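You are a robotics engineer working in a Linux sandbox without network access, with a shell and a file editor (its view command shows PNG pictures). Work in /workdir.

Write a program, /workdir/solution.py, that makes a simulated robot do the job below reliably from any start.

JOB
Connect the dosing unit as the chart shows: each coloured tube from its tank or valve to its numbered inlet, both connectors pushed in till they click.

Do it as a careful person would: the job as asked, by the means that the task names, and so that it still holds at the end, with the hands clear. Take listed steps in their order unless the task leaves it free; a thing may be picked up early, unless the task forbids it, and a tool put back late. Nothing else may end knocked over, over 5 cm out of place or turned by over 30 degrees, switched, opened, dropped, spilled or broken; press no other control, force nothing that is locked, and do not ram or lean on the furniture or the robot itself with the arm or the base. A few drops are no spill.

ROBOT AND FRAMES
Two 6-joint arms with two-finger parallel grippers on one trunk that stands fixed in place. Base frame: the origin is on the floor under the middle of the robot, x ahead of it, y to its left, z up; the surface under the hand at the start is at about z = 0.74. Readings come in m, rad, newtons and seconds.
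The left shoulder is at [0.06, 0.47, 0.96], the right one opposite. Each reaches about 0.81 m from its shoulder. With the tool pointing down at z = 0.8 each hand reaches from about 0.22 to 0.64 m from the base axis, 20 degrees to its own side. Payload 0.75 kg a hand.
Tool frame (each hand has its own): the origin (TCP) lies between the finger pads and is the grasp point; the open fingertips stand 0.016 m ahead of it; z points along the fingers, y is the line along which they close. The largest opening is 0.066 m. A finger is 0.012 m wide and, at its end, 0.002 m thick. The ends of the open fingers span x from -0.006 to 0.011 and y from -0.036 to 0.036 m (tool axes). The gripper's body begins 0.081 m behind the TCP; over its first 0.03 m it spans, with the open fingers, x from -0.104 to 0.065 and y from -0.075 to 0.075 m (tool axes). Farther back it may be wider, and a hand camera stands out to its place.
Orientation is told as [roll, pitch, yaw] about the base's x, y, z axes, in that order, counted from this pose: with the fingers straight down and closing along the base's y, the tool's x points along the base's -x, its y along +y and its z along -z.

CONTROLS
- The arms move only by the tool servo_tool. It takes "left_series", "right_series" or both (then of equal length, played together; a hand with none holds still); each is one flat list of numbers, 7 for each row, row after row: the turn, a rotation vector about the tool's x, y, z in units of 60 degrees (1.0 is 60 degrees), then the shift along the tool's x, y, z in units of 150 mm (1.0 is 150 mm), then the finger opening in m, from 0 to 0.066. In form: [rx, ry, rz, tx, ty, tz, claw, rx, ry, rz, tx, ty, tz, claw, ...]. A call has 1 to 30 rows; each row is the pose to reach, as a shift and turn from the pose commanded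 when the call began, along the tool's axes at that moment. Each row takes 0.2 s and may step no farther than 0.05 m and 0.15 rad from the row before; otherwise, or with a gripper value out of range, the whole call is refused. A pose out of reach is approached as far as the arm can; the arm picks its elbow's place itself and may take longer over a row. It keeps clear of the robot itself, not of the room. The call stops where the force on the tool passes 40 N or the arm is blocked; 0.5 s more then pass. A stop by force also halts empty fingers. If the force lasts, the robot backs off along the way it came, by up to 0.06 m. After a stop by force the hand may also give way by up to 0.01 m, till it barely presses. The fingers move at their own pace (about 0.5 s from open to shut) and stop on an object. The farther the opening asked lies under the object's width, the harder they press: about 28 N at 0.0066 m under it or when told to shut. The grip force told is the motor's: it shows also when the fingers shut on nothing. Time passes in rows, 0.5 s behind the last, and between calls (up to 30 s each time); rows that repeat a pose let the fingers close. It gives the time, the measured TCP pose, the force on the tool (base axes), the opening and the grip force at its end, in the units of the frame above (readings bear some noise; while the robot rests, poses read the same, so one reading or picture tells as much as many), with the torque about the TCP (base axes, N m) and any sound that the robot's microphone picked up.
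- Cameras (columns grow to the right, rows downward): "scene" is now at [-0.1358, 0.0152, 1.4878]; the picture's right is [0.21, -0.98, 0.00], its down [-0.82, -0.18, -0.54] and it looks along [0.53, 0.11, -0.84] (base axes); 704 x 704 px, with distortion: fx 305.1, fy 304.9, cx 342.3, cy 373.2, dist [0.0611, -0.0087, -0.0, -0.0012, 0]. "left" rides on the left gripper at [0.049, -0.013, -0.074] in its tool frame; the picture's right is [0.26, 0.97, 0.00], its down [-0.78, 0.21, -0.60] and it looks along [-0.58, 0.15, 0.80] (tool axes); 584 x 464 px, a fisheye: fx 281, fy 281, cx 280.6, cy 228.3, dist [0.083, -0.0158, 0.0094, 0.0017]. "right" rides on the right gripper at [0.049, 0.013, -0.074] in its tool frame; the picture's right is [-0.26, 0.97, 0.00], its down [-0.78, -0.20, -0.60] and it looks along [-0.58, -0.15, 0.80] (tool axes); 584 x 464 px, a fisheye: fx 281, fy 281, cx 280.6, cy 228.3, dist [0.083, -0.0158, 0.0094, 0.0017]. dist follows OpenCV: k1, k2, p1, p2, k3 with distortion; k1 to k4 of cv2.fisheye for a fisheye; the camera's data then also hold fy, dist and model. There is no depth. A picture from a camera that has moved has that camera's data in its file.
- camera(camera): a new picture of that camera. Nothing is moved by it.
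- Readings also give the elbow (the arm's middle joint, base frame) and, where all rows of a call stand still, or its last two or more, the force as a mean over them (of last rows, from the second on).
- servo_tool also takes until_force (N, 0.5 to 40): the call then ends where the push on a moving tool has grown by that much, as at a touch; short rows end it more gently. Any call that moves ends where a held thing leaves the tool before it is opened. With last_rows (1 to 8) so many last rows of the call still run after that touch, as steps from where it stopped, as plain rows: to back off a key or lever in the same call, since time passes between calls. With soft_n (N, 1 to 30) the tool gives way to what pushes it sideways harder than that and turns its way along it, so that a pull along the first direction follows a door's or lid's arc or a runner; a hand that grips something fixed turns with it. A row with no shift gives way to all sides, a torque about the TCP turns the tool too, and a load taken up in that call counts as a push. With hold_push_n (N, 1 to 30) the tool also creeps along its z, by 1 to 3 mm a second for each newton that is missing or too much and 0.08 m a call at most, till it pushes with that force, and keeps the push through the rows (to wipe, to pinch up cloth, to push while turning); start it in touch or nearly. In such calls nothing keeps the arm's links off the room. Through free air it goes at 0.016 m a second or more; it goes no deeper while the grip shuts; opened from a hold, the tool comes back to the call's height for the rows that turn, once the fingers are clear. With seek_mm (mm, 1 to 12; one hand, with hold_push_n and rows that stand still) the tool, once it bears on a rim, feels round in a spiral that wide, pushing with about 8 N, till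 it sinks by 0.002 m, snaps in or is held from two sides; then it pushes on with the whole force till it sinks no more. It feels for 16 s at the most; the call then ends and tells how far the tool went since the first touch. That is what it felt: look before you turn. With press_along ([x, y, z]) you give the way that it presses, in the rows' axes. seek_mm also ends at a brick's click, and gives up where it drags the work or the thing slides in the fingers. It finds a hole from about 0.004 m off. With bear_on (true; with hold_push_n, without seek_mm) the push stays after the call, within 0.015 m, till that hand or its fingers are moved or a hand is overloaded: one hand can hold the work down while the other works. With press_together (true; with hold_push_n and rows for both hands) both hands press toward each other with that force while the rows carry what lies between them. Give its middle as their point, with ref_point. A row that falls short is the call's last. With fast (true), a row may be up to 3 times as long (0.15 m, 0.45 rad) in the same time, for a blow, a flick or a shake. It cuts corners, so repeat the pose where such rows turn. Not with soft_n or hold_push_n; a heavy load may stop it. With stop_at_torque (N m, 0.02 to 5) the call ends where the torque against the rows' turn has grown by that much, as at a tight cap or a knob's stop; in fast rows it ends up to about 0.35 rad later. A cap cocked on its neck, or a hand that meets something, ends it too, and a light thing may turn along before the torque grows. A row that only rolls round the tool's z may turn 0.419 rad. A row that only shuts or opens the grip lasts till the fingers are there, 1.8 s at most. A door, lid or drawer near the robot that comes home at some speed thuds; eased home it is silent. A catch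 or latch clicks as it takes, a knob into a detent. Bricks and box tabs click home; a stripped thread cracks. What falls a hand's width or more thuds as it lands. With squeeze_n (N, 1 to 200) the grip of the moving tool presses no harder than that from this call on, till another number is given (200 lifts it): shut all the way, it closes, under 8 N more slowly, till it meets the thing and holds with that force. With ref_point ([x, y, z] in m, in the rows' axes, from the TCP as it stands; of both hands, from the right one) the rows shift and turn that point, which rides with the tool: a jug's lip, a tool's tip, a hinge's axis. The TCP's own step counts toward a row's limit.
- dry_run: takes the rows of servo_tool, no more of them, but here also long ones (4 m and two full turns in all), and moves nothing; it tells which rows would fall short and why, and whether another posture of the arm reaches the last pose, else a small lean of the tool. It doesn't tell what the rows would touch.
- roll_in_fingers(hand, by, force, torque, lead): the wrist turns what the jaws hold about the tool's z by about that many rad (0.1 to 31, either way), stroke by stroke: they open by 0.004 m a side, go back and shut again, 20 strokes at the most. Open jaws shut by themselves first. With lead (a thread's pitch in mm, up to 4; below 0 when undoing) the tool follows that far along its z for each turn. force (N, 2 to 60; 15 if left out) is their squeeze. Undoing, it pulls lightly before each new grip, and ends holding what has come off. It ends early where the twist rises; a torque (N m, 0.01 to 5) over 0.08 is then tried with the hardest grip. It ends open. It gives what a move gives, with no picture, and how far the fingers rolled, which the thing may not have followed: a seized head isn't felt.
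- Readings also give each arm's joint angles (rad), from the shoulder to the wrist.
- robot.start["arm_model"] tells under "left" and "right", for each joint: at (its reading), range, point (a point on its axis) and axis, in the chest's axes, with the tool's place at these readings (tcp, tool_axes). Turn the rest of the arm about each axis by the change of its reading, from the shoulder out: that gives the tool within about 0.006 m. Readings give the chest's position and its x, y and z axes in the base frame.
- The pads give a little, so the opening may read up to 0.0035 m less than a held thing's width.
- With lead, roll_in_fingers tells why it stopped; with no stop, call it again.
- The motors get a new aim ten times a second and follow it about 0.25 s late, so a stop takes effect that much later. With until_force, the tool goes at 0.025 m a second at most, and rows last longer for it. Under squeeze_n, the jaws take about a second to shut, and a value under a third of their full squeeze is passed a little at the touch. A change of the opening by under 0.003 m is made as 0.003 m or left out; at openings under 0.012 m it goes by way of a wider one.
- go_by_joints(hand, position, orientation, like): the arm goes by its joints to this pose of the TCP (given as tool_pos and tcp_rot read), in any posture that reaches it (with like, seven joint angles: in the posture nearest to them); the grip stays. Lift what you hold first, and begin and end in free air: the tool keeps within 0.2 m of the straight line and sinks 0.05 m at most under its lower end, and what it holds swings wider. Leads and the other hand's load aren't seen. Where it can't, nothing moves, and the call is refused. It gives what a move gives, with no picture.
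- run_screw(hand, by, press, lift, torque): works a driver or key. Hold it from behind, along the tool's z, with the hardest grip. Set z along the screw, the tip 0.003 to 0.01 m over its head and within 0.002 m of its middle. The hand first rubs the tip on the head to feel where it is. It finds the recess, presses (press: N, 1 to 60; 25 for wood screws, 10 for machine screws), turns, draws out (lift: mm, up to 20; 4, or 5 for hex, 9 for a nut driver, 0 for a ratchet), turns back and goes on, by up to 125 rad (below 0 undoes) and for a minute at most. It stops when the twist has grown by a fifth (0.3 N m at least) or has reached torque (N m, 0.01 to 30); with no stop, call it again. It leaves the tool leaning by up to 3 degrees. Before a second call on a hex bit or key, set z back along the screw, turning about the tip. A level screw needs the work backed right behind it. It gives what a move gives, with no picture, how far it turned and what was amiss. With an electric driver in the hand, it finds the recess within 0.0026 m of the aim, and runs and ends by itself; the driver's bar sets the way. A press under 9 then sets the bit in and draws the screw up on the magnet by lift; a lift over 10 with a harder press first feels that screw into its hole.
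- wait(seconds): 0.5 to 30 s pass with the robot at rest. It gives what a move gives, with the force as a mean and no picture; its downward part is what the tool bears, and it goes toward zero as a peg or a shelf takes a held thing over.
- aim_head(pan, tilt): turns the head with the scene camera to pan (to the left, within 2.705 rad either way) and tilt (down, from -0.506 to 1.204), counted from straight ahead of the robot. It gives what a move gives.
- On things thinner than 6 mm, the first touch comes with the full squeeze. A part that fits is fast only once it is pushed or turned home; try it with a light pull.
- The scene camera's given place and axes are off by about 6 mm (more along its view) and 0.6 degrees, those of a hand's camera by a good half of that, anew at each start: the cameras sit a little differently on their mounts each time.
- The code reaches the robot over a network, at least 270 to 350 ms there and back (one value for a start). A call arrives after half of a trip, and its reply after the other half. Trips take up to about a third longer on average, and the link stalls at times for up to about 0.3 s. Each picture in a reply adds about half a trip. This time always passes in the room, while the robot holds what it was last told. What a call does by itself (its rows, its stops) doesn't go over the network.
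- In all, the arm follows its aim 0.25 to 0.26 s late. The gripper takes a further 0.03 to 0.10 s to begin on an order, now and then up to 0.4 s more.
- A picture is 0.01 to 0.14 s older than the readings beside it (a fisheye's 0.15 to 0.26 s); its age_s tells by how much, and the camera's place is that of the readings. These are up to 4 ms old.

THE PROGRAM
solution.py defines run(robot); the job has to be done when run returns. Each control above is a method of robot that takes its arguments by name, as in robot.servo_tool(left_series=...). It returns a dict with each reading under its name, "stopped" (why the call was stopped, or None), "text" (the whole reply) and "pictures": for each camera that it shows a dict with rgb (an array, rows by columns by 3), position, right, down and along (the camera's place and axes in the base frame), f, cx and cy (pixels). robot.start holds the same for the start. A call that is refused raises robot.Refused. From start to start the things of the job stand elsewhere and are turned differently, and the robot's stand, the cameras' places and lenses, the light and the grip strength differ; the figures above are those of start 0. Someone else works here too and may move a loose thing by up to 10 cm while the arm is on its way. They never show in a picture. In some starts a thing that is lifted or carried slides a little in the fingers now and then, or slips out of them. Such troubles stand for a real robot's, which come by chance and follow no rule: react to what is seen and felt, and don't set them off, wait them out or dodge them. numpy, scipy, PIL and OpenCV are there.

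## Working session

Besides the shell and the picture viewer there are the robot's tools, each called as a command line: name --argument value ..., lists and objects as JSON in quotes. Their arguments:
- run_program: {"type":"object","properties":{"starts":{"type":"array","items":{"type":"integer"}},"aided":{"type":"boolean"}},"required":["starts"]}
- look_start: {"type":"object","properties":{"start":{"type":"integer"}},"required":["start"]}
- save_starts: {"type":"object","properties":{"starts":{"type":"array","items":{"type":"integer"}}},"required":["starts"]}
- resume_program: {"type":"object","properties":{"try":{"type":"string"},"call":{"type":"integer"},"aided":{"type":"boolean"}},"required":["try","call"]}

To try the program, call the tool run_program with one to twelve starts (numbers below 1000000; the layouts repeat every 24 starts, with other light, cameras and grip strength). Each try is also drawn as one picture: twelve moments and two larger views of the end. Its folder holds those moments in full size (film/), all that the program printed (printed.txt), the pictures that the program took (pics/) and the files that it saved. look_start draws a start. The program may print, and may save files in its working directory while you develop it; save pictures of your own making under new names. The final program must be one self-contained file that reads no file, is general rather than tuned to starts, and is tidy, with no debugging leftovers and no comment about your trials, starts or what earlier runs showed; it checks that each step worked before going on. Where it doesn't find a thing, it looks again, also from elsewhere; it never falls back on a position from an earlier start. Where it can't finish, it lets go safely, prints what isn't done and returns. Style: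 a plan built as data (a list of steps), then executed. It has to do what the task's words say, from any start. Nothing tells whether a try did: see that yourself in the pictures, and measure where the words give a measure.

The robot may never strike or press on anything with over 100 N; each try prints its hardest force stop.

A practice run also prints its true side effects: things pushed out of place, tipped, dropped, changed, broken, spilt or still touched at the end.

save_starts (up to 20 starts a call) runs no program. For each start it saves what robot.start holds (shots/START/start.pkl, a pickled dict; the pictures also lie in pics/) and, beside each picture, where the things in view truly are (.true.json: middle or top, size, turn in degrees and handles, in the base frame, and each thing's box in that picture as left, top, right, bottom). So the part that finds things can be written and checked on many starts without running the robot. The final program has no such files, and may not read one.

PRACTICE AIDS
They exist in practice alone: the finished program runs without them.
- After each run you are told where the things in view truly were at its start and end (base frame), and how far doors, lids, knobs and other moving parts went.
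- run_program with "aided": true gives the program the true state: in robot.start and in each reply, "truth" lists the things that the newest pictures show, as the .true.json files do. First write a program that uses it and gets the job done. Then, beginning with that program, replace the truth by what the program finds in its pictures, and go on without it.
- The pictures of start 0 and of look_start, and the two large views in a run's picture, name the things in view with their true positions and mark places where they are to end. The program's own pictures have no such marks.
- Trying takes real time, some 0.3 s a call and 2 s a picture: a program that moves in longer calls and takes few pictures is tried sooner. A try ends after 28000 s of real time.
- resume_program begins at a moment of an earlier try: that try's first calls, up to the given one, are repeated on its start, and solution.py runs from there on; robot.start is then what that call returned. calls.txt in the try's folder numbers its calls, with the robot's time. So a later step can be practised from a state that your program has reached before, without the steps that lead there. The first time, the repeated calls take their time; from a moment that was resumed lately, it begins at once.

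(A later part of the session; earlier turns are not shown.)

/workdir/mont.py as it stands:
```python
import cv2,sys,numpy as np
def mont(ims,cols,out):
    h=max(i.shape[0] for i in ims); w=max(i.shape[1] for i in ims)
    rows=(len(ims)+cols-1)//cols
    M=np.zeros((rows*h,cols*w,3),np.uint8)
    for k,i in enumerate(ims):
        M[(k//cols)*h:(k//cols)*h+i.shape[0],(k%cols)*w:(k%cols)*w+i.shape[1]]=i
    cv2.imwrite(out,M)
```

```bash
cd /workdir && cat src/dev.py build.py rl.py lib.py
```

```text
# ---- development only
import pickle, time, traceback
np.set_printoptions(precision=1, suppress=True, linewidth=200)
D = dict(n=0, truth=None, log=[], fits=[], job=None, t=0, pic=0)
class Spy:
    def __init__(s, r): s.r = r; s.start = r.start; s.Refused = r.Refused
    def __getattr__(s, name):
        def call(**kw):
            o = getattr(s.r, name)(**kw); D['n'] += 1; D['t'] = o.get('t', D['t'])
            if name == 'camera': D['truth'] = o.get('truth'); D['pic'] = D['n']
            e = {k: v for k, v in o.items() if k not in ('pictures', 'text')}
            e['pictures'] = {c: {k: v for k, v in p.items() if k != 'rgb'} for c, p in o.get('pictures', {}).items()}
            D['log'].append((name, kw, e))
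            if o.get('stopped'): print('  !! stopped', D['n'], o['stopped'])
            if o.get('heard'): print('  !! heard', D['n'], o['heard'])
            for k in o:
                if 'reach' in k or 'short' in k: print('  !!', k, o[k])
            return o
        return call
def origin():
    y = D['job'].arms[0].base.inverse().pos[1]
    return np.array([.5259, min((.005, .055, -.095), key=lambda v: abs(v - y)), .786])
def truth_of(colour, pose):
    T = [x for x in D['truth'] or [] if x['name'] == colour + ' connector']
    return min(T, key=lambda x: np.linalg.norm(x['centre'] - origin() - pose.pos)) if T else None
def dbg(tag, move, pose, quality, view):
    t = truth_of(move.colour, pose); arm = move.arm; h = arm.hand.inverse() @ pose
    s = '' if t is None else ' ERR %s yaw %.1f tilt %s' % ((pose.pos + origin() - t['centre']) * 1e3, (np.degrees(np.arctan2(pose.rot[1, 0], pose.rot[0, 0])) - t['yaw']) % 180 - 90, t['tilt'] - 90)
    print('  #%d %s q%.2f m%d%s at %s ax %s hand %s %.1f%s' % (D['pic'], tag, quality, len(view.found), '*' * any(m.port == move.port for m, _ in view.found), pose.pos * 1e3, np.degrees(pose.rot[1:, 0]), h.pos * 1e3, np.degrees(np.arcsin(h.rot[2, 0])), s))
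    D['fits'].append(dict(tag=tag, n=D['pic'], side=arm.side, colour=move.colour, port=move.port, pose=(pose.pos, pose.rot), cam=(view.pose.pos, view.pose.rot), hand=(arm.hand.pos, arm.hand.rot), width=arm.width, white=view.white, truth=t, origin=origin(), q=quality, state=arm.state, cov=arm.covariance, joints=arm.q))
def dbg_print(*a): print(*a)
def dbg_look(move):
    if not LOOKS: return
    arm = move.arm; keep = arm.state, arm.covariance
    v = arm.picture(); v.found = []; arm.state, arm.covariance = keep; dbg('last', move, arm.hand @ move.held, 0, v)
def dbg_job(job): D['job'] = job
def dbg_table(table, move):
    print('== call %d t %.0f loose' % (D['n'], D['t']), ' '.join('%s(%d,%d,%d)' % (c[:2], p.pos[0] * 1e3, p.pos[1] * 1e3, np.degrees(np.arctan2(p.rot[1, 0], p.rot[0, 0]))) for c, ps in table.loose.items() for p in ps))
    if move: print('== MOVE', move.colour, move.connector.pos[:2] * 1e3, move.port, move.arm.side, 'P', move.pitch, 'leans', move.grasp_lean, move.lean, 'cost %.2f' % move.cost, 'clutter %.1f' % clutter(gripping(move.connector, move.pitch, move.grasp_lean), table.obstacles(move.connector)), 'LAY DOWN %s' % (move.lay_down.pos * 1e3) if move.lay_down else '')
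LOOKS = True
_run = run
def run(robot):
    try: _run(Spy(robot))
    except Exception: traceback.print_exc(file=__import__('sys').stdout)
    print('END calls', D['n'], 't', D['t'], 'cpu', time.process_time())
    pickle.dump(dict(log=D['log'], fits=D['fits'], start={k: v for k, v in robot.start.items()}), open('log.pkl', 'wb'))
import sys
mode=sys.argv[1]
s=''.join(open(f'/workdir/src/{f}.py').read() for f in('p1_parts','p2_vision','p3_arm','p4_job'))
if mode=='final': s=''.join(l for l in s.splitlines(True) if not l.rstrip().endswith('#DBG'))
else: s+=open('/workdir/src/dev.py').read()
open('/workdir/solution.py','w').write(s);compile(s,'solution.py','exec');print(len(s.splitlines()),'lines')
from lib import *
from PIL import Image
import glob,os
def load(run):
    d=glob.glob(f'/workdir/runs/{run}*')[0];L=pickle.load(open(d+'/log.pkl','rb'));L['dir']=d
    cams=[i+1 for i,e in enumerate(L['log']) if e[0]=='camera'];fs=sorted((f for f in glob.glob(d+'/pics/*.png') if not os.path.basename(f).startswith('000')),key=lambda f:int(os.path.basename(f).split('_')[0]))
    L['file']=dict(zip(cams,fs[-len(cams):]));return L
def view_of(L,n,white=None):
    name,kw,e=L['log'][n-1];c=kw['camera'];p=dict(e['pictures'][c]);p['rgb']=np.array(Image.open(L['file'][n]).convert('RGB'));return View(p,white)
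def fit_view(L,f):
    v=view_of(L,f['n'],f['white']);v.pose=Pose(*f['cam']);return v
def crop(v,pose,size=150,z=3,pts=None,label=''):
    im=cv2.resize((255*(v.rgb/255)**.8).astype(np.uint8),None,fx=z,fy=z,interpolation=cv2.INTER_CUBIC)
    if pts is None: pts=v.project(pose.outward(outline(pose.inward(v.pose.pos))[0]))
    for u in pts: cv2.circle(im,tuple(int(x) for x in u*z+z/2),1,(0,255,0),-1)
    c=(v.project(pose.pos)*z).astype(int);im=np.pad(im,((600,600),(600,600),(0,0)));h=size*z//2;c=np.clip(c+600,h,[im.shape[1]-h,im.shape[0]-h])
    im=im[c[1]-h:c[1]+h,c[0]-h:c[0]+h].copy();cv2.putText(im,label,(5,20),0,.6,(255,255,0),2);return im
def sheet(ims,cols,out='v/a.png'):
    ims=list(ims)+[ims[0]*0]*(-len(ims)%cols)
    Image.fromarray(np.vstack([np.hstack(ims[i:i+cols]) for i in range(0,len(ims),cols)])).save(out)
import pickle,json,sys
for f in ('p1_parts','p2_vision','p3_arm','p4_job'): exec(compile(open(f'/workdir/src/{f}.py').read(),f'/workdir/src/{f}.py','exec'))
from mont import mont
np.set_printoptions(precision=2,suppress=True,linewidth=200)
```

```bash
cd /workdir && ls runs/ && sed -n 1,220p runs/015*/printed.txt | cut -c1-220
```

```text
003_start0
004_start0
005_start0
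005_start2
006_start0
007_start0
008_start0
009_start0
010_start0
011_start0
012_start0
012_start15
012_start23
012_start4
012_start6
012_start8
013_start0
014_start0
015_start0
left 13
left 7
left 9
left 5
left 11
left mount [-0.2  4.5  4. ] [-0.5 -0.3  0.1  2.2  0.2  1.8]
right 12
right 9
right 11
right 6
right 4
right mount [-0.1 -1.8 -2.2] [ 0.8  0.3  0.2 -3.5 -0.5 -2.8]
== call 27 t 40 loose bl(-71,340,-12) bl(-90,271,-12) ye(-59,-174,0) ye(-57,-101,0) pi(-57,187,-2) pi(-65,115,-4) gr(-94,-294,-3) gr(-86,-222,-4) pu(-74,-10,0) pu(-75,61,0)
== MOVE yellow [ -59.1 -174.4] DISH SOAP right P 24 leans 0 0 cost 0.06 clutter 0.0 
  #29 sight q1.00 m1* at [ -61.5 -173.1  -37.7] ax [-0.9 -0.4] hand [-1.  -0.5 71.4] 24.0 ERR [ 0.4 -0.1 -0.1] yaw 0.1 tilt 0
  #31 sight q1.00 m1* at [ -61.1 -173.2  -38. ] ax [-0.8 -0. ] hand [-2.8 -0.8 51.9] 23.5 ERR [ 0.8 -0.2 -0.4] yaw 0.2 tilt 0
  #33 sight q0.99 m1* at [ -61.2 -173.1  -37.9] ax [-0.8  0. ] hand [-2.2 -0.3 26.1] 23.8 ERR [ 0.7 -0.1 -0.3] yaw 0.2 tilt 0
  #35 sight q0.99 m1* at [ -60.7 -173.2  -38.3] ax [-0.8  0.2] hand [-3.3 -2.  13.7] 23.5 ERR [ 1.2 -0.2 -0.7] yaw 0.2 tilt 0
   grasp miss [-0.7 -2.   0.8]
  #39 held q0.71 m1* at [ -62.1 -165.6    0.2] ax [1.2 2.1] hand [-4.1 -0.1 12.9] 21.3 ERR [ 1.8 -0.6 -1.2] yaw 0.2 tilt 1
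   tip [-33.5   0.    1.2]
  #41 held q0.84 m1* at [ -55.9 -164.7   -0.8] ax [-0.2 -0.5] hand [-4.  -0.1 12.7] 21.4 ERR [ 1.   0.3 -1.2] yaw -0.2 tilt -1
   tip [-27.3   0.2  -1.1]
  #43 held q0.84 m2* at [ -46.3 -166.4   -0.6] ax [ 0.1 -0. ] hand [-3.9 -0.1 12.5] 21.4 ERR [ 0.6 -0.4 -1. ] yaw 0.1 tilt -1
   tip [-17.7  -1.3  -0.6]
  #45 held q0.90 m2 at [ -38.1 -164.4    0.5] ax [-0.2 -0.1] hand [-3.9 -0.1 12.5] 21.2 ERR [ 0.8 -0.4 -0.9] yaw -0.2 tilt -1
   tip [-9.5  0.5  0.4]
   tip [-4.  -0.8 -1.6]
   tip [-1.4  0.6 -0.4]
  #48 last q0.00 m0 at [ -29.8 -164.2   -0.4] ax [-0.  0.] hand [-3.9 -0.1 12.5] 21.2 ERR [ 1.1 -0.2 -0.8] yaw -0.0 tilt -1
   push [ 2.  -0.9  0.5] tip [ 1.5 -1.3  0.7] lead [-18.2   2.4  -4.7 -11.5  -2.9   4.1]  0.0156
   push [ 2.   0.6 -0.3] tip [ 3.1 -0.3 -0.4] lead [ -7.2   3.2  -7.3 -16.8  -1.    8.2]  0.0156
   push [3.5 1.  0.1] tip [ 4.2 -0.  -0.5] lead [-13.4   0.7  -8.6 -19.   -5.6   8.8]  0.0156
   push [5.  1.  0.8] tip [ 5.3 -0.  -0.4] lead [-21.3  -1.2 -10.9 -21.6  -7.5   8.6]  0.0156
   push [6.5 1.  1.3] tip [ 5.6 -0.  -0.4] lead [-30.1  -1.3 -16.3 -23.   -8.    6.3]  0.0156
   push [8.  1.  1.8] tip [ 6.  -0.  -0.4] lead [-37.5  -3.8 -16.5 -26.7 -12.6  12.3]  0.0156
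   push [9.5 1.1 2.3] tip [ 6.6  0.  -0.3] lead [-45.4  -5.5 -19.2 -26.4 -12.4   7.8]  0.0156
   push [11.   1.1  2.6] tip [8.6 0.1 0.5] lead [-51.6  -7.3 -18.2 -29.7 -13.3  16.6]  0.0156
   push [12.5  0.9  2.1] tip [10.1  0.3  0.7] lead [-61.5  -6.1 -18.9 -34.1 -16.1  13.2]  0.0156
   push [14.   0.6  1.3] tip [10.3  0.4  0.5] lead [-73.8  -3.4 -22.8 -35.1 -16.7   8.3]  0.0156
   push [15.5  0.1  0.6] tip [10.6  0.3  0.4] lead [-85.1  -4.3 -19.8 -39.1 -21.2   8.3]  0.0156
   push [17.  -0.2  0.2] tip [10.9  0.2  0.5] lead [-95.   -3.4 -20.4 -45.6 -22.2  13.6]  0.0156
   push [18.5 -0.5 -0.4] tip [11.1  0.3  0.4] lead [-104.6   -2.1  -23.1  -49.7  -18.9   12.8]  0.0156
   push [20.  -0.9 -0.8] tip [11.4  0.3  0.4] lead [-116.5   -1.5  -25.3  -48.4  -17.8    8.4]  0.0156
   push [21.5 -1.3 -1.2] tip [11.7  0.3  0. ] lead [-121.    -1.7  -26.3  -50.9  -17.3    9.9]  0.0156
   push [23.  -1.7 -1.3] tip [11.9  0.3  0. ] lead [-121.2   -2.   -27.9  -53.2  -18.1    9.8]  0.0156
   push [24.5 -2.  -1.4] tip [12.8  0.4 -0.4] lead [-120.9   -4.6  -27.8  -53.1  -16.9    6.3]  0.0156
   push [26.  -2.4 -0.9] tip [13.4  0.4 -0.5] lead [-121.6   -7.   -27.   -57.1  -22.8    8.6]  0.0156
  #68 last q0.00 m0 at [ -15.5 -164.5    0.1] ax [-0.3 -0.4] hand [-3.9 -0.1 12.5] 21.2 ERR [ 1.4 -0.5 -1.3] yaw 0.7 tilt -2
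  #71 held q0.75 m1* at [ -60.7 -165.8    0.8] ax [-1.2 -0.5] hand [-3.6 -0.2 12.7] 21.9 ERR [ 1.2  0.2 -1.6] yaw -0.2 tilt -1
   tip [-32.1  -1.4   0.6]
  #73 held q0.79 m1* at [ -52.1 -163.2    1.3] ax [0.5 0.2] hand [-3.5 -0.2 12.5] 22.1 ERR [ 0.8 -0.2 -1.1] yaw 0.5 tilt 0
   tip [-23.5   2.1   1.4]
  #75 held q0.88 m2* at [ -46.4 -166.3   -0.7] ax [-0.2 -0.2] hand [-3.4 -0.2 12.3] 22.2 ERR [ 0.5 -0.3 -1.1] yaw -0.2 tilt -1
   tip [-17.8  -1.4  -0.8]
  #77 held q0.88 m1 at [ -38.4 -165.2    0.8] ax [-0.2  0.1] hand [-3.4 -0.1 12.4] 22.0 ERR [ 0.5 -0.2 -0.6] yaw -0.2 tilt -1
   tip [-9.8 -0.3  0.9]
   tip [-4.8  0.9  0.1]
   tip [-0.5 -0.7  0. ]
  #80 last q0.00 m0 at [ -29.2 -165.4    0.3] ax [-0.  -0.2] hand [-3.4 -0.1 12.4] 22.0 ERR [ 0.7  0.6 -1.1] yaw -0.0 tilt -1
   push [ 2.   0.5 -0.2] tip [ 2.  -0.6  0.6] lead [ -5.5   6.5  -6.  -11.4  -4.1   8.1]  0.0156
   push [ 3.5  1.3 -1. ] tip [ 4.1  0.4 -0.5] lead [-9.6  4.5 -8.  -9.8 -2.2  2. ]  0.0156
   push [ 5.   0.8 -0.4] tip [ 5.3  0.  -0.3] lead [-20.9   5.4 -13.5 -15.7  -3.2   8. ]  0.0156
   push [6.5 0.8 0. ] tip [ 5.6  0.  -0.4] lead [-30.    4.9 -17.  -20.1  -5.4   5.7]  0.0156
   push [8.  0.8 0.5] tip [ 9.4 -0.1 -0.4] lead [-34.2  -3.   -8.1 -22.1  -8.8  12.9]  0.0156
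   push [9.5 0.9 1. ] tip [10.9 -0.1 -0.5] lead [-44.4  -1.1 -17.8 -22.   -9.3   5. ]  0.0156
   push [11.   1.   1.6] tip [11.9 -0.1 -0.4] lead [-52.7  -1.4 -24.  -20.7  -8.   -3.4]  0.0156
   push [12.5  1.1  2. ] tip [12.7 -0.2 -0.7] lead [-58.9  -3.8 -24.5 -29.1 -12.4   2. ]  0.0156
  !! heard 89 snap
   push [14.   1.4  2.9] tip [16.6 -0.4 -0.6] lead [-60.4 -12.  -16.6 -33.  -16.8   9.7] snap 0.0156
  #93 seat q1.00 m6 at [ -13.  -164.8   -0. ] ax [-0.7 -1.3] hand [-5.1  0.5 51.9] 23.0 ERR [-0.1  0.2 -0.4] yaw 0.3 tilt 0
== call 95 t 124 loose bl(-71,340,-12) bl(-90,271,-12) ye(-56,-100,0) pi(-57,187,-2) pi(-65,115,-4) gr(-94,-294,-4) gr(-86,-222,-5) pu(-74,-10,0) pu(-75,61,0)
== MOVE green [ -94.3 -294.2] FLOOR CLEANER right P 12 leans 0 0 cost 0.30 clutter 0.0 
  #97 sight q1.00 m0 at [ -93.9 -293.4  -38. ] ax [-5.3 -0.5] hand [-5.3  1.5 71.9] 12.4 ERR [ 0.   0.6 -0.4] yaw -0.3 tilt 0
  #99 sight q1.00 m0 at [ -94.  -293.4  -37.7] ax [-5.4 -0.4] hand [-2.9 -0.3 51.5] 11.9 ERR [-0.1  0.6 -0.1] yaw -0.4 tilt 0
  #101 sight q1.00 m0 at [ -93.9 -293.4  -37.7] ax [-5.4 -0.3] hand [-3.8 -0.8 26.3] 11.6 ERR [ 0.   0.6 -0.1] yaw -0.4 tilt 0
  #103 sight q0.93 m0 at [ -93.7 -293.1  -37.8] ax [-5.2  0.2] hand [-2.8  0.  11.9] 11.5 ERR [ 0.2  0.9 -0.2] yaw -0.2 tilt 0
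   grasp miss [ 0.1 -0.   0.4]
  #107 held q0.76 m1* at [ -60.5 -252.9   -1.3] ax [0.4 0.1] hand [-3.6 -0.3 12.7] 11.3 ERR [ 1.4  0.1 -1.7] yaw 0.4 tilt 0
   tip [-32.   -0.5  -1.2]
  #109 held q0.76 m1* at [ -53.4 -251.    -0.4] ax [-0.   0.2] hand [-3.7 -0.3 12.9] 11.1 ERR [ 1.5 -0.  -1.8] yaw -0.0 tilt -1
   tip [-24.8   1.2  -0.3]
  #111 held q0.84 m1* at [ -44.9 -252.    -0.6] ax [-0.2 -0.1] hand [-3.8 -0.3 13.1] 11.2 ERR [ 2. -0. -2.] yaw -0.2 tilt -1
   tip [-16.3   0.1  -0.7]
  #113 held q0.98 m0 at [ -37.6 -253.     0.3] ax [-0.2  0.2] hand [-3.4 -0.2 12.6] 10.9 ERR [ 1.3  0.  -1.1] yaw -0.2 tilt -1
   tip [-9.  -0.8  0.4]
   tip [-2.9  0.1  0.5]
   tip [-1.3  0.2  0.5]
  #116 last q0.00 m0 at [ -29.7 -251.9    0.5] ax [-0.1 -0.1] hand [-3.4 -0.2 12.6] 10.9 ERR [ 1.2  0.1 -1.9] yaw -0.1 tilt -1
   push [ 2.  -0.2 -0.5] tip [ 1.6 -1.7 -0.2] lead [ -6.2   3.7  -3.6 -21.1  -0.4  16.8]  0.0156
   push [ 2.   1.8 -0.2] tip [ 3.  -0.1 -0.3] lead [  5.    0.8  -1.1 -18.3 -11.1  13.1]  0.0156
   push [3.5 1.9 0.2] tip [ 3.9 -0.1 -0.5] lead [ -2.1  -0.3  -6.1 -12.3 -11.1   2.8]  0.0156
   push [5.  2.1 0.7] tip [ 5.2  0.1 -0.4] lead [ -6.9  -3.1  -6.8 -14.2 -14.3  -1.3]  0.0156
   push [6.5 2.  1.2] tip [ 5.5  0.1 -0.4] lead [-14.   -2.5 -13.6 -16.  -14.2  -0.5]  0.0156
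   push [8.  1.8 1.7] tip [ 6.2 -0.1 -0.4] lead [-19.7  -4.7 -14.9 -18.8 -16.5   3.2]  0.0156
   push [9.5 2.  2.2] tip [ 8.4 -0.   0.1] lead [-22.5  -7.  -15.5 -20.6 -15.6   9.1]  0.0156
   push [11.   2.   2.1] tip [10.3  0.   0.2] lead [-27.7  -6.8 -18.5 -24.7 -17.1   8.8]  0.0156
   push [12.5  2.   1.9] tip [10.5 -0.   0.1] lead [-35.1  -3.8 -26.9 -26.5 -16.5   3.1]  0.0156
   push [14.   2.   1.7] tip [10.6  0.1  0. ] lead [-40.4  -5.  -27.1 -30.  -20.9   4.5]  0.0156
   push [15.5  1.9  1.7] tip [11.   0.1  0.2] lead [-45.9  -5.1 -30.1 -32.2 -19.9   9.5]  0.0156
   push [17.   1.8  1.4] tip [11.2  0.1  0. ] lead [-52.6  -5.9 -30.9 -35.9 -23.5  11. ]  0.0156
   push [18.5  1.7  1.4] tip [11.5 -0.1 -0.2] lead [-59.9  -8.5 -29.8 -34.6 -29.3   6.1]  0.0156
   push [20.   1.8  1.7] tip [11.9 -0.1 -0.2] lead [-63.1  -9.3 -33.4 -39.7 -29.    9.6]  0.0156
   push [21.5  1.9  1.9] tip [12.2 -0.1 -0.2] lead [-68.  -10.5 -35.9 -41.2 -31.    9.4]  0.0156
   push [23.   2.   2.2] tip [12.3 -0.1 -0.3] lead [-72.  -11.6 -38.7 -45.4 -33.1  13.9]  0.0156
   push [24.5  2.2  2.5] tip [12.5 -0.1 -0.2] lead [-76.4 -13.  -40.9 -47.2 -35.6  15. ]  0.0156
   push [26.   2.3  2.8] tip [13.   0.2 -0.2] lead [-81.5 -15.4 -41.  -48.8 -38.8  14.7]  0.0156
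  #136 last q0.00 m0 at [ -15.9 -252.1    0. ] ax [-0.  -0.3] hand [-3.4 -0.2 12.6] 10.9 ERR [ 1.  -0.1 -1.4] yaw -0.0 tilt -2
  #139 held q0.82 m1* at [ -62.8 -250.7   -1.2] ax [-0.5 -0.8] hand [-3.6 -0.2 13. ] 11.9 ERR [ 2.1 -0.7 -1.6] yaw -0.5 tilt -1
   tip [-34.2   1.3  -1.6]
  #141 held q0.78 m1* at [ -52.2 -254.2    0.4] ax [0.5 0. ] hand [-3.4 -0.3 12.9] 11.9 ERR [ 1.7 -0.2 -1. ] yaw -0.5 tilt -1
   tip [-23.6  -1.7   0.5]
  #143 held q0.84 m1* at [ -47.7 -250.8   -0.4] ax [ 0.1 -0.2] hand [-3.4 -0.3 12.8] 11.9 ERR [ 1.2 -0.8 -1.8] yaw 0.1 tilt -1
   tip [-19.1   1.5  -0.5]
  #145 held q0.98 m0 at [ -37.3 -253.2    0.7] ax [-0.4  0.1] hand [-3.  -0.2 12.4] 11.6 ERR [ 0.6 -0.2 -1.7] yaw -0.4 tilt -1
   tip [-8.7 -1.2  0.7]
   tip [-3.5  0.6  0.2]
   tip [-0.6 -1.   0.2]
   tip [-0.5 -0.2  0.4]
  #149 last q0.00 m0 at [ -29.2 -251.9    0.1] ax [-0.4 -0. ] hand [-3.  -0.2 12.4] 11.6 ERR [ 0.7  0.1 -1.3] yaw 0.6 tilt -1
   push [ 2.  -0.1 -0.2] tip [ 1.7 -1.4 -0.6] lead [-10.    1.6  -1.8  -7.3  -7.2  -1.1]  0.0156
   push [2.  1.6 0.6] tip [ 3.4  0.1 -0.4] lead [ 1.1  0.7 -5.4 -7.9 -5.6 -2. ]  0.0156
   push [3.5 1.5 1.1] tip [ 5.2  0.2 -0.4] lead [ -4.1  -2.2  -4.2 -14.4 -13.1   5.1]  0.0156
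   push [5.  1.3 1.5] tip [ 5.7  0.  -0.4] lead [-12.5  -0.9 -12.1 -15.6 -12.6   2. ]  0.0156
   push [6.5 1.3 2. ] tip [ 7.6 -0.2 -0.4] lead [-16.6  -5.  -10.1 -18.1 -15.3   3.4]  0.0156
   push [8.  1.5 2.4] tip [10.4 -0.1 -0.4] lead [-19.5  -8.9  -8.6 -20.2 -19.5   6.7]  0.0156
   push [9.5 1.7 2.9] tip [11.4  0.  -0.5] lead [-25.8  -6.8 -19.2 -21.5 -17.1  -1.1]  0.0156
   push [11.   1.7  3.5] tip [11.8  0.  -0.5] lead [-30.2  -7.8 -22.9 -29.6 -20.1   8.5]  0.0156
   push [12.5  1.6  4.2] tip [11.8  0.2 -0.4] lead [-36.9  -9.6 -24.9 -32.6 -24.9   6.4]  0.0156
   push [14.   1.4  4.7] tip [12.5  0.1 -0.4] lead [-43.5 -12.  -26.  -36.2 -25.3   6.9]  0.0156
   push [15.5  1.2  5.1] tip [12.8  0.1 -0.3] lead [-51.9 -12.4 -31.  -33.5 -25.7   1.8]  0.0156
   push [17.   1.1  5.5] tip [12.8  0.2 -0.2] lead [-58.2 -13.7 -33.1 -37.2 -28.6   6.3]  0.0156
   push [18.5  0.9  5.8] tip [13.   0.1 -0.4] lead [-65.2 -15.3 -35.  -39.9 -30.2   9.2]  0.0156
   push [20.   0.7  6. ] tip [13.1 -0.1 -0.2] lead [-71.2 -16.3 -36.5 -44.5 -34.4  14. ]  0.0156
   push [21.5  0.9  6. ] tip [14.1  0.  -0.3] lead [-75.4 -19.  -35.8 -44.4 -35.9  13.2]  0.0156
   push [23.   0.9  6. ] tip [15.5 -0.  -0.2] lead [-81.3 -19.3 -39.4 -43.8 -34.    9.4]  0.0156
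  !! heard 166 snap
   push [24.5  0.9  6. ] tip [16.6 -0.2  0.6] lead [-85.7 -16.6 -45.7 -47.9 -31.7  14.2] snap 0.0156
  #170 seat q1.00 m1 at [ -13.5 -252.1    0.1] ax [ 0.1 -1.2] hand [-3.6  0.7 53.5] 12.4 ERR [-0.6 -0.1 -0.3] yaw 0.1 tilt -1
== call 172 t 218 loose bl(-71,340,-12) bl(-90,271,-12) ye(-57,-100,0) pi(-57,187,-2) pi(-65,115,-4) gr(-45,-194,0) pu(-75,61,0) pu(-74,-10,0)
== MOVE yellow [ -57.8 -100.2] inlet 2 right P 30 leans 0 0 cost 2.12 clutter 0.0 LAY DOWN [-120.    15.   -37.3]
  #174 sight q1.00 m1 at [ -58.5 -100.5  -38.2] ax [-2.6 -0.4] hand [-0.4  1.  74.3] 30.4 ERR [ 1.4 -0.5 -0.6] yaw -0.6 tilt 0
  #176 sight q1.00 m0 at [ -58.6 -100.5  -38. ] ax [-2.5 -0.4] hand [-0.3 -0.2 53. ] 30.1 ERR [ 1.3 -0.5 -0.4] yaw -0.5 tilt 0
  #178 sight q0.99 m0 at [ -58.8 -100.5  -37.9] ax [-2.5 -0.5] hand [-2.1  1.  29.1] 30.0 ERR [ 1.1 -0.5 -0.3] yaw -0.5 tilt 0
  #180 sight q0.85 m1 at [ -58.2 -100.6  -38. ] ax [-2.4 -0.4] hand [-2.8 -1.3 14. ] 29.8 ERR [ 1.7 -0.6 -0.4] yaw -0.4 tilt 0
   grasp miss [-0.4 -1.3  0.8]
== call 188 t 248 loose bl(-71,340,-12) bl(-90,271,-12) ye(-120,18,45) pi(-57,187,-2) pi(-65,115,-5) gr(-45,-194,0) pu(-74,-10,0) pu(-75,61,0)
== MOVE purple [-74.  -10.8] inlet 5 right P 24 leans 0 0 cost 0.21 clutter 0.0 
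  #190 sight q0.98 m2 at [-74.6 -10.4 -37.8] ax [ 0.6 -0.3] hand [-0.8 -0.9 72.5] 24.2 ERR [ 0.3 -0.4 -0.2] yaw -0.4 tilt 0
  #192 sight q0.99 m2 at [-74.2 -10.4 -38.3] ax [ 0.6 -0. ] hand [-3.1 -0.5 52.8] 23.8 ERR [ 0.7 -0.4 -0.7] yaw -0.4 tilt 0
  #194 sight q1.00 m2 at [-74.6 -10.3 -37.9] ax [ 0.5 -0.1] hand [-3.  -1.7 26.6] 24.2 ERR [ 0.3 -0.3 -0.3] yaw -0.5 tilt 0
  #196 sight q0.92 m2 at [-74.5 -10.3 -37.9] ax [0.6 0. ] hand [-1.2  0.6 12.3] 23.8 ERR [ 0.4 -0.3 -0.3] yaw -0.4 tilt 0
   grasp miss [ 1.3  0.6 -0.2]
  #200 held q0.83 m1* at [-63.8 -84.4  -0.5] ax [-0.1 -0.3] hand [-1.4 -0.3 12.6] 23.5 ERR [ 1.1 -0.4 -0.9] yaw -0.1 tilt -1
   tip [-35.2  -0.4  -0.7]
  #202 held q0.84 m2* at [-54.7 -83.7   0.1] ax [ 0.1 -0. ] hand [-1.4 -0.2 12.5] 23.5 ERR [ 1.2  0.3 -1.3] yaw 0.1 tilt 0
   tip [-26.1   0.3   0.1]
  #204 held q0.87 m1 at [-45.9 -83.8  -0.2] ax [0.3 0.8] hand [-1.5 -0.2 12.9] 22.6 ERR [ 1.   0.2 -1.6] yaw 0.3 tilt 0
   tip [-17.3   0.3   0.2]
  #206 held q0.94 m1 at [-37.5 -85.2   0.5] ax [-0.3 -0.7] hand [-1.3 -0.2 12.5] 23.2 ERR [ 0.4 -0.2 -0.9] yaw 0.7 tilt -1
   tip [-8.9 -1.3  0.1]
   tip [-3.6  2.4 -0.4]
   tip [-0.9 -0.7 -0.8]
   tip [-1.1 -0.3  0.9]
   tip [-9.5 -2.7 -8.4]
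   tip [-2.  -0.8 -0.4]
   tip [-0.7  0.6  1.9]
   tip [0.3 0.7 2.5]
  #214 last q0.00 m0 at [-27.9 -83.3   2.2] ax [-0.2  0.4] hand [-1.3 -0.2 12.5] 23.2 ERR [ 1.  -0.3 -1.2] yaw -0.2 tilt 0
   push [ 2.  -0.7 -2. ] tip [ 1.9 -1.6 -1.5] lead [-19.    3.8  -2.6  -5.2   2.3  -0.2]  0.0156
   push [ 2.   1.2 -0.2] tip [ 2.9 -0.5 -0.1] lead [ -5.2  -1.7   1.1 -10.3  -9.5   3. ]  0.0156
   push [ 3.5  1.8 -0.1] tip [ 3.1 -0.1 -0.3] lead [-12.2  -2.5  -2.2 -11.5 -11.7   4. ]  0.0156
   push [5.  1.9 0.3] tip [ 3.9  0.  -0.6] lead [-20.   -4.7  -4.  -16.2  -9.2   1.4]  0.0156
   push [6.5 1.8 1. ] tip [ 5.  -0.3 -0.6] lead [-28.6  -4.9  -9.7 -21.5  -6.4  10.6]  0.0156
   push [8.  2.2 1.7] tip [ 5.4 -0.3 -0.6] lead [-36.5  -5.7 -15.2 -23.7  -7.4   8.5]  0.0156
   push [9.5 2.6 2.3] tip [ 6.2 -0.2 -0.3] lead [-43.7 -10.1 -12.9 -26.2 -13.2   4.7]  0.0156
   push [11.   2.8  2.7] tip [10.1 -0.4  0.3] lead [-47.6 -15.3  -6.7 -29.7 -14.1  12.3]  0.0156
   push [12.5  3.3  2.4] tip [10.4 -0.3  0. ] lead [-59.1 -13.5 -10.3 -33.7 -26.2   2.2]  0.0156
   push [14.   3.6  2.4] tip [10.9  0.1  0. ] lead [-66.  -13.6 -13.8 -36.4 -22.7  -3.4]  0.0156
   push [15.5  3.5  2.4] tip [11.4  0.1 -0. ] lead [-77.6 -13.8 -16.  -37.8 -22.3  -4.6]  0.0156
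   push [17.   3.4  2.4] tip [11.4  0.1  0.1] lead [-89.3 -14.2 -17.3 -39.4 -25.5  -5.6]  0.0156
   push [18.5  3.2  2.3] tip [11.6  0.1  0. ] lead [-99.8 -15.6 -15.7 -45.1 -28.5  -2.6]  0.0156
   push [20.   3.1  2.3] tip [11.8  0.2 -0.1] lead [-110.3  -15.3  -19.   -48.9  -26.4   -1.8]  0.0156
   push [21.5  2.9  2.4] tip [12.2  0.  -0.2] lead [-121.8  -17.6  -17.9  -51.3  -29.8   -1. ]  0.0156
   push [23.   2.9  2.6] tip [12.4  0.  -0.2] lead [-121.8  -17.4  -22.2  -54.8  -28.2   -1.9]  0.0156
   push [24.5  2.8  2.9] tip [12.6  0.1 -0.3] lead [-122.1  -19.5  -22.2  -57.2  -31.2   -0.5]  0.0156
   push [26.   2.8  3.3] tip [12.7  0.  -0.2] lead [-121.9  -20.   -25.5  -60.8  -31.2    1.7]  0.0156
  #234 last q0.00 m0 at [-16.2 -83.8   0.2] ax [-0.7 -0.1] hand [-1.3 -0.2 12.5] 23.2 ERR [ 1.7 -0.8 -1.2] yaw 0.3 tilt -2
  #237 held q0.79 m1* at [-63.6 -85.    2.3] ax [-0.6 -1.2] hand [-1.3 -0.3 12.9] 24.5 ERR [ 1.3 -0.  -1.1] yaw 0.4 tilt -2
   tip [-35.   -1.3   1.7]
  #239 held q0.83 m1* at [-53.5 -82.9  -0.2] ax [-0.  -0.5] hand [-1.3 -0.3 12.9] 24.9 ERR [ 1.4  0.1 -1.6] yaw -0.0 tilt -1
   tip [-24.9   1.1  -0.5]
  #241 held q0.78 m1 at [-45.7 -84.6  -0.9] ax [0.2 0.7] hand [-1.3 -0.2 13. ] 24.1 ERR [ 1.2  0.4 -1.3] yaw 0.2 tilt 0
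   tip [-17.1  -0.5  -0.5]
  #243 held q0.86 m1 at [-37.3 -82.9   1.1] ax [ 0.  -0.1] hand [-1.2 -0.2 12.8] 24.4 ERR [ 1.6  0.1 -1.3] yaw 0.0 tilt -1
   tip [-8.7  1.1  1.1]
   tip [-4.   0.2 -0. ]
   tip [-1.4  0.2 -0.4]
  #246 last q0.00 m0 at [-30.1 -83.5  -0.4] ax [-0.  -0.1] hand [-1.2 -0.2 12.8] 24.4 ERR [ 0.8  0.5 -1.8] yaw -0.0 tilt -1
   push [ 2.  -0.6  0.6] tip [ 0.9 -3.2 -0.8] lead [-15.7   3.4  -9.4  -9.    0.1  -0.2]  0.0156
   push [2.  1.4 1.5] tip [ 1.9 -0.1  0.9] lead [ -5.4   0.5  -6.2 -10.   -8.5  -1.1]  0.0156
   push [3.5 1.5 0.4] tip [2.6 0.6 0. ] lead [-15.1   0.6  -6.3 -11.7  -6.8   1.3]  0.0156
   push [5.  0.8 0.3] tip [ 3.1  0.5 -0.5] lead [-30.7  -2.   -2.8 -17.7 -12.4   6.5]  0.0156
   push [6.5 0.3 0.9] tip [ 3.3  0.1 -0.5] lead [-44.5  -1.9  -7.7 -22.9 -10.5   5.7]  0.0156
   push [8.  0.1 1.6] tip [ 4.7 -0.1 -0.5] lead [-54.3  -5.8  -6.5 -24.7 -11.5   6.4]  0.0156
   push [9.5 0.2 2.2] tip [ 6.2 -0.2 -0.5] lead [-62.8  -5.4 -14.4 -26.7  -5.4   7.4]  0.0156
   push [11.   0.4  2.8] tip [ 8.6 -0.4  0. ] lead [-69.4  -6.1 -18.3 -29.4  -3.3  10.4]  0.0156
   push [12.5  0.9  2.8] tip [10.3 -0.3 -0.1] lead [-77.7  -6.9 -20.4 -29.5  -7.4   6.7]  0.0156
   push [14.   1.2  2.8] tip [10.4 -0.1 -0.2] lead [-86.4  -6.2 -24.3 -36.1 -10.8   7.8]  0.0156
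   push [15.5  1.3  3.1] tip [10.7 -0.2 -0.3] lead [-94.8  -8.8 -23.1 -41.4 -14.9   6.3]  0.0156
   push [17.   1.5  3.5] tip [10.9 -0.4 -0.3] lead [-103.1   -9.7  -26.4  -44.   -15.8    6. ]  0.0156
   push [18.5  2.   3.9] tip [11.1 -0.4 -0.4] lead [-109.4  -11.2  -29.2  -46.7  -16.6    4.9]  0.0156
   push [20.   2.4  4.4] tip [11.4 -0.4 -0.4] lead [-115.6  -13.5  -31.   -49.5  -18.8    5. ]  0.0156
   push [21.5  2.9  4.9] tip [11.6  0.  -0.5] lead [-120.3  -16.4  -31.8  -52.2  -21.5    4.2]  0.0156
   push [23.   2.9  5.5] tip [11.8 -0.  -0.5] lead [-120.4  -18.6  -33.7  -55.1  -22.7   -0.8]  0.0156
   push [24.5  2.9  6. ] tip [12.   0.1 -0.5] lead [-120.6  -21.5  -33.1  -59.2  -26.4   -2. ]  0.0156
   push [26.   2.8  6. ] tip [12.4  0.  -0.2] lead [-121.3  -21.9  -34.6  -58.8  -27.2   -6.4]  0.0156
  #266 last q0.00 m0 at [-16.7 -83.9   0.8] ax [-0.3 -0.5] hand [-1.2 -0.2 12.8] 24.4 ERR [ 1.2  0.1 -0.6] yaw 0.7 tilt -3
  #269 held q0.80 m1* at [-61.1 -83.2  -0.9] ax [ 0.  -1.8] hand [-1.2 -0.3 13.2] 26.1 ERR [ 1.8 -0.2 -1.3] yaw 0.0 tilt -2
   tip [-32.5   0.9  -1.8]
```

```bash
cd /workdir && grep -nE "^==|!!|seat|trying|Not done|END" runs/015*/printed.txt | sed -n 12,200p | cut -c1-200
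```

```text
148:== MOVE purple [-74.  -10.8] inlet 5 right P 24 leans 0 0 cost 0.21 clutter 0.0 
260:the purple connector does not click into inlet 5; trying again
261:== call 316 t 405 loose bl(-71,340,-12) bl(-90,271,-12) ye(-172,0,59) pi(-57,187,-2) pi(-65,115,-4) gr(-45,-195,0) pu(-73,63,24) pu(-77,-88,0)
262:== MOVE pink [-57.6 187.5] HAND SOAP left P 18 leans 0 0 cost 0.12 clutter 0.0 
289:  !! heard 348 snap
291:  #352 seat q1.00 m2 at [-13.  249.7  -0. ] ax [ 0.1 -1.3] hand [-5.2 -1.7 51.6] 17.0 ERR [-0.1 -0.3 -0.4] yaw 0.1 tilt -1
292:== call 354 t 456 loose bl(-71,340,-12) bl(-107,279,167) ye(-172,0,59) pi(-63,115,-14) gr(-44,-195,0) pu(-77,-88,0) pu(-73,63,24)
293:== MOVE blue [-71.5 340.8] WATER left P 18 leans 20 0 cost 1.52 clutter 0.0 
320:  !! heard 386 snap
322:  #390 seat q1.00 m0 at [-12.8 329.3   0. ] ax [ 0.2 -1.1] hand [-3.3 -2.4 59.9] 18.8 ERR [ 0.1 -0.7 -0.4] yaw 0.2 tilt -1
323:== call 392 t 505 loose bl(-13,346,168) ye(-173,0,59) pi(-63,115,-14) gr(-45,-195,0) pu(-77,-88,0) pu(-73,63,24)
324:== MOVE green [ -45.1 -195.1] inlet 4 right P 12 leans 10 10 cost 2.25 clutter 1.2 
353:  !! heard 426 snap
355:  #430 seat q0.92 m9 at [-13.1 -42.2   0.2] ax [ 0.4 -0.8] hand [-2.2 -0.2 53.8] 10.7 ERR [-0.2 -0.2 -0.2] yaw 0.4 tilt -1
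356:== call 432 t 559 loose bl(-13,346,168) ye(-149,11,48) pi(-64,115,-14) pu(-73,63,23) pu(-77,-88,0)
357:== MOVE purple [-73.2  63.4] GLASS CLEANER left P 24 leans 0 0 cost 0.06 clutter 0.0 
387:  !! heard 467 snap
389:  #471 seat q0.98 m4 at [-13.1 163.   -0.1] ax [-0.3 -1. ] hand [-6.  -3.4 53.6] 24.0 ERR [-0.2 -0.  -0.5] yaw -0.3 tilt -1
390:== call 473 t 614 loose bl(-88,272,0) ye(-138,27,59) pi(-64,115,-14) pu(-77,-93,-48)
391:== MOVE yellow [-138.5   27.4] inlet 2 left P 18 leans -10 -10 cost 0.63 clutter 0.0 
420:  !! heard 507 snap
422:  #511 seat q1.00 m4 at [-13.   41.9   0.1] ax [-0.1 -1. ] hand [-5.3 -1.8 49.2] 17.9 ERR [-0.1 -0.1 -0.3] yaw -0.1 tilt -1
423:== call 513 t 668 loose bl(-13,346,168) pi(-64,115,-13) pu(-77,-93,-48)
424:== MOVE pink [-64.6 115.6] inlet 3 left P 24 leans 0 -10 cost 1.24 clutter 0.0 
458:  !! heard 552 snap
460:  !! heard 554 pop
487:  !! heard 581 snap
489:  #585 seat q1.00 m4 at [-13.3  -0.   -0. ] ax [-0.1 -1.1] hand [-5.2  0.  52.9] 23.8 ERR [-0.4 -0.  -0.4] yaw -0.1 tilt -1
490:== call 587 t 762 loose bl(-87,268,-2) pu(-83,-63,-52)
491:== MOVE blue [-88.  268.6] inlet 1 left P 12 leans -10 0 cost 1.14 clutter 0.0 
525:  !! heard 626 snap
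527:  #630 seat q0.99 m1 at [-13.2  84.1   0. ] ax [-0.1 -1.3] hand [ 2.2 -0.  59.2] 12.7 ERR [-0.3  0.1 -0.4] yaw -0.1 tilt -1
528:== call 632 t 821 loose pu(-83,-63,-51)
529:== MOVE purple [-83.5 -63. ] inlet 5 right P 18 leans 10 0 cost 4.63 clutter 3.8 
539:  !! stopped 646 stopped in row 10 (right hand): the force on the tool passed its limit at 40 N (the readings are from after the stop); the commanded pose is now the measured one
540:the right arm was stopped; trying again
541:== call 651 t 851 loose pu(-60,-44,-43)
542:== MOVE purple [-60.8 -44.3] inlet 5 right P 12 leans 10 0 cost 5.29 clutter 3.8 
546:the purple connector is not where it was seen; trying again
547:== call 662 t 869 loose pu(-41,-21,-35)
548:== MOVE purple [-41.3 -21.8] inlet 5 right P 24 leans 20 0 cost 6.04 clutter 2.8 
641:  !! stopped 763 stopped in row 8 (right hand): the held thing left the tool; the commanded pose is now the measured one
642:the right arm was stopped; trying again
643:== call 768 t 1011 loose pu(-13,-91,-36)
644:== MOVE purple [-13.4 -91.4] inlet 5 right P 12 leans 10 0 cost 2.86 clutter 0.1 
646:the purple connector is not where it was seen; trying again
647:== call 775 t 1026 loose pu(-13,-89,-167)
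648:Not done: the purple tube is not plugged into inlet 5.
649:END calls 776 t 1025.5 cpu 35.859582858
```

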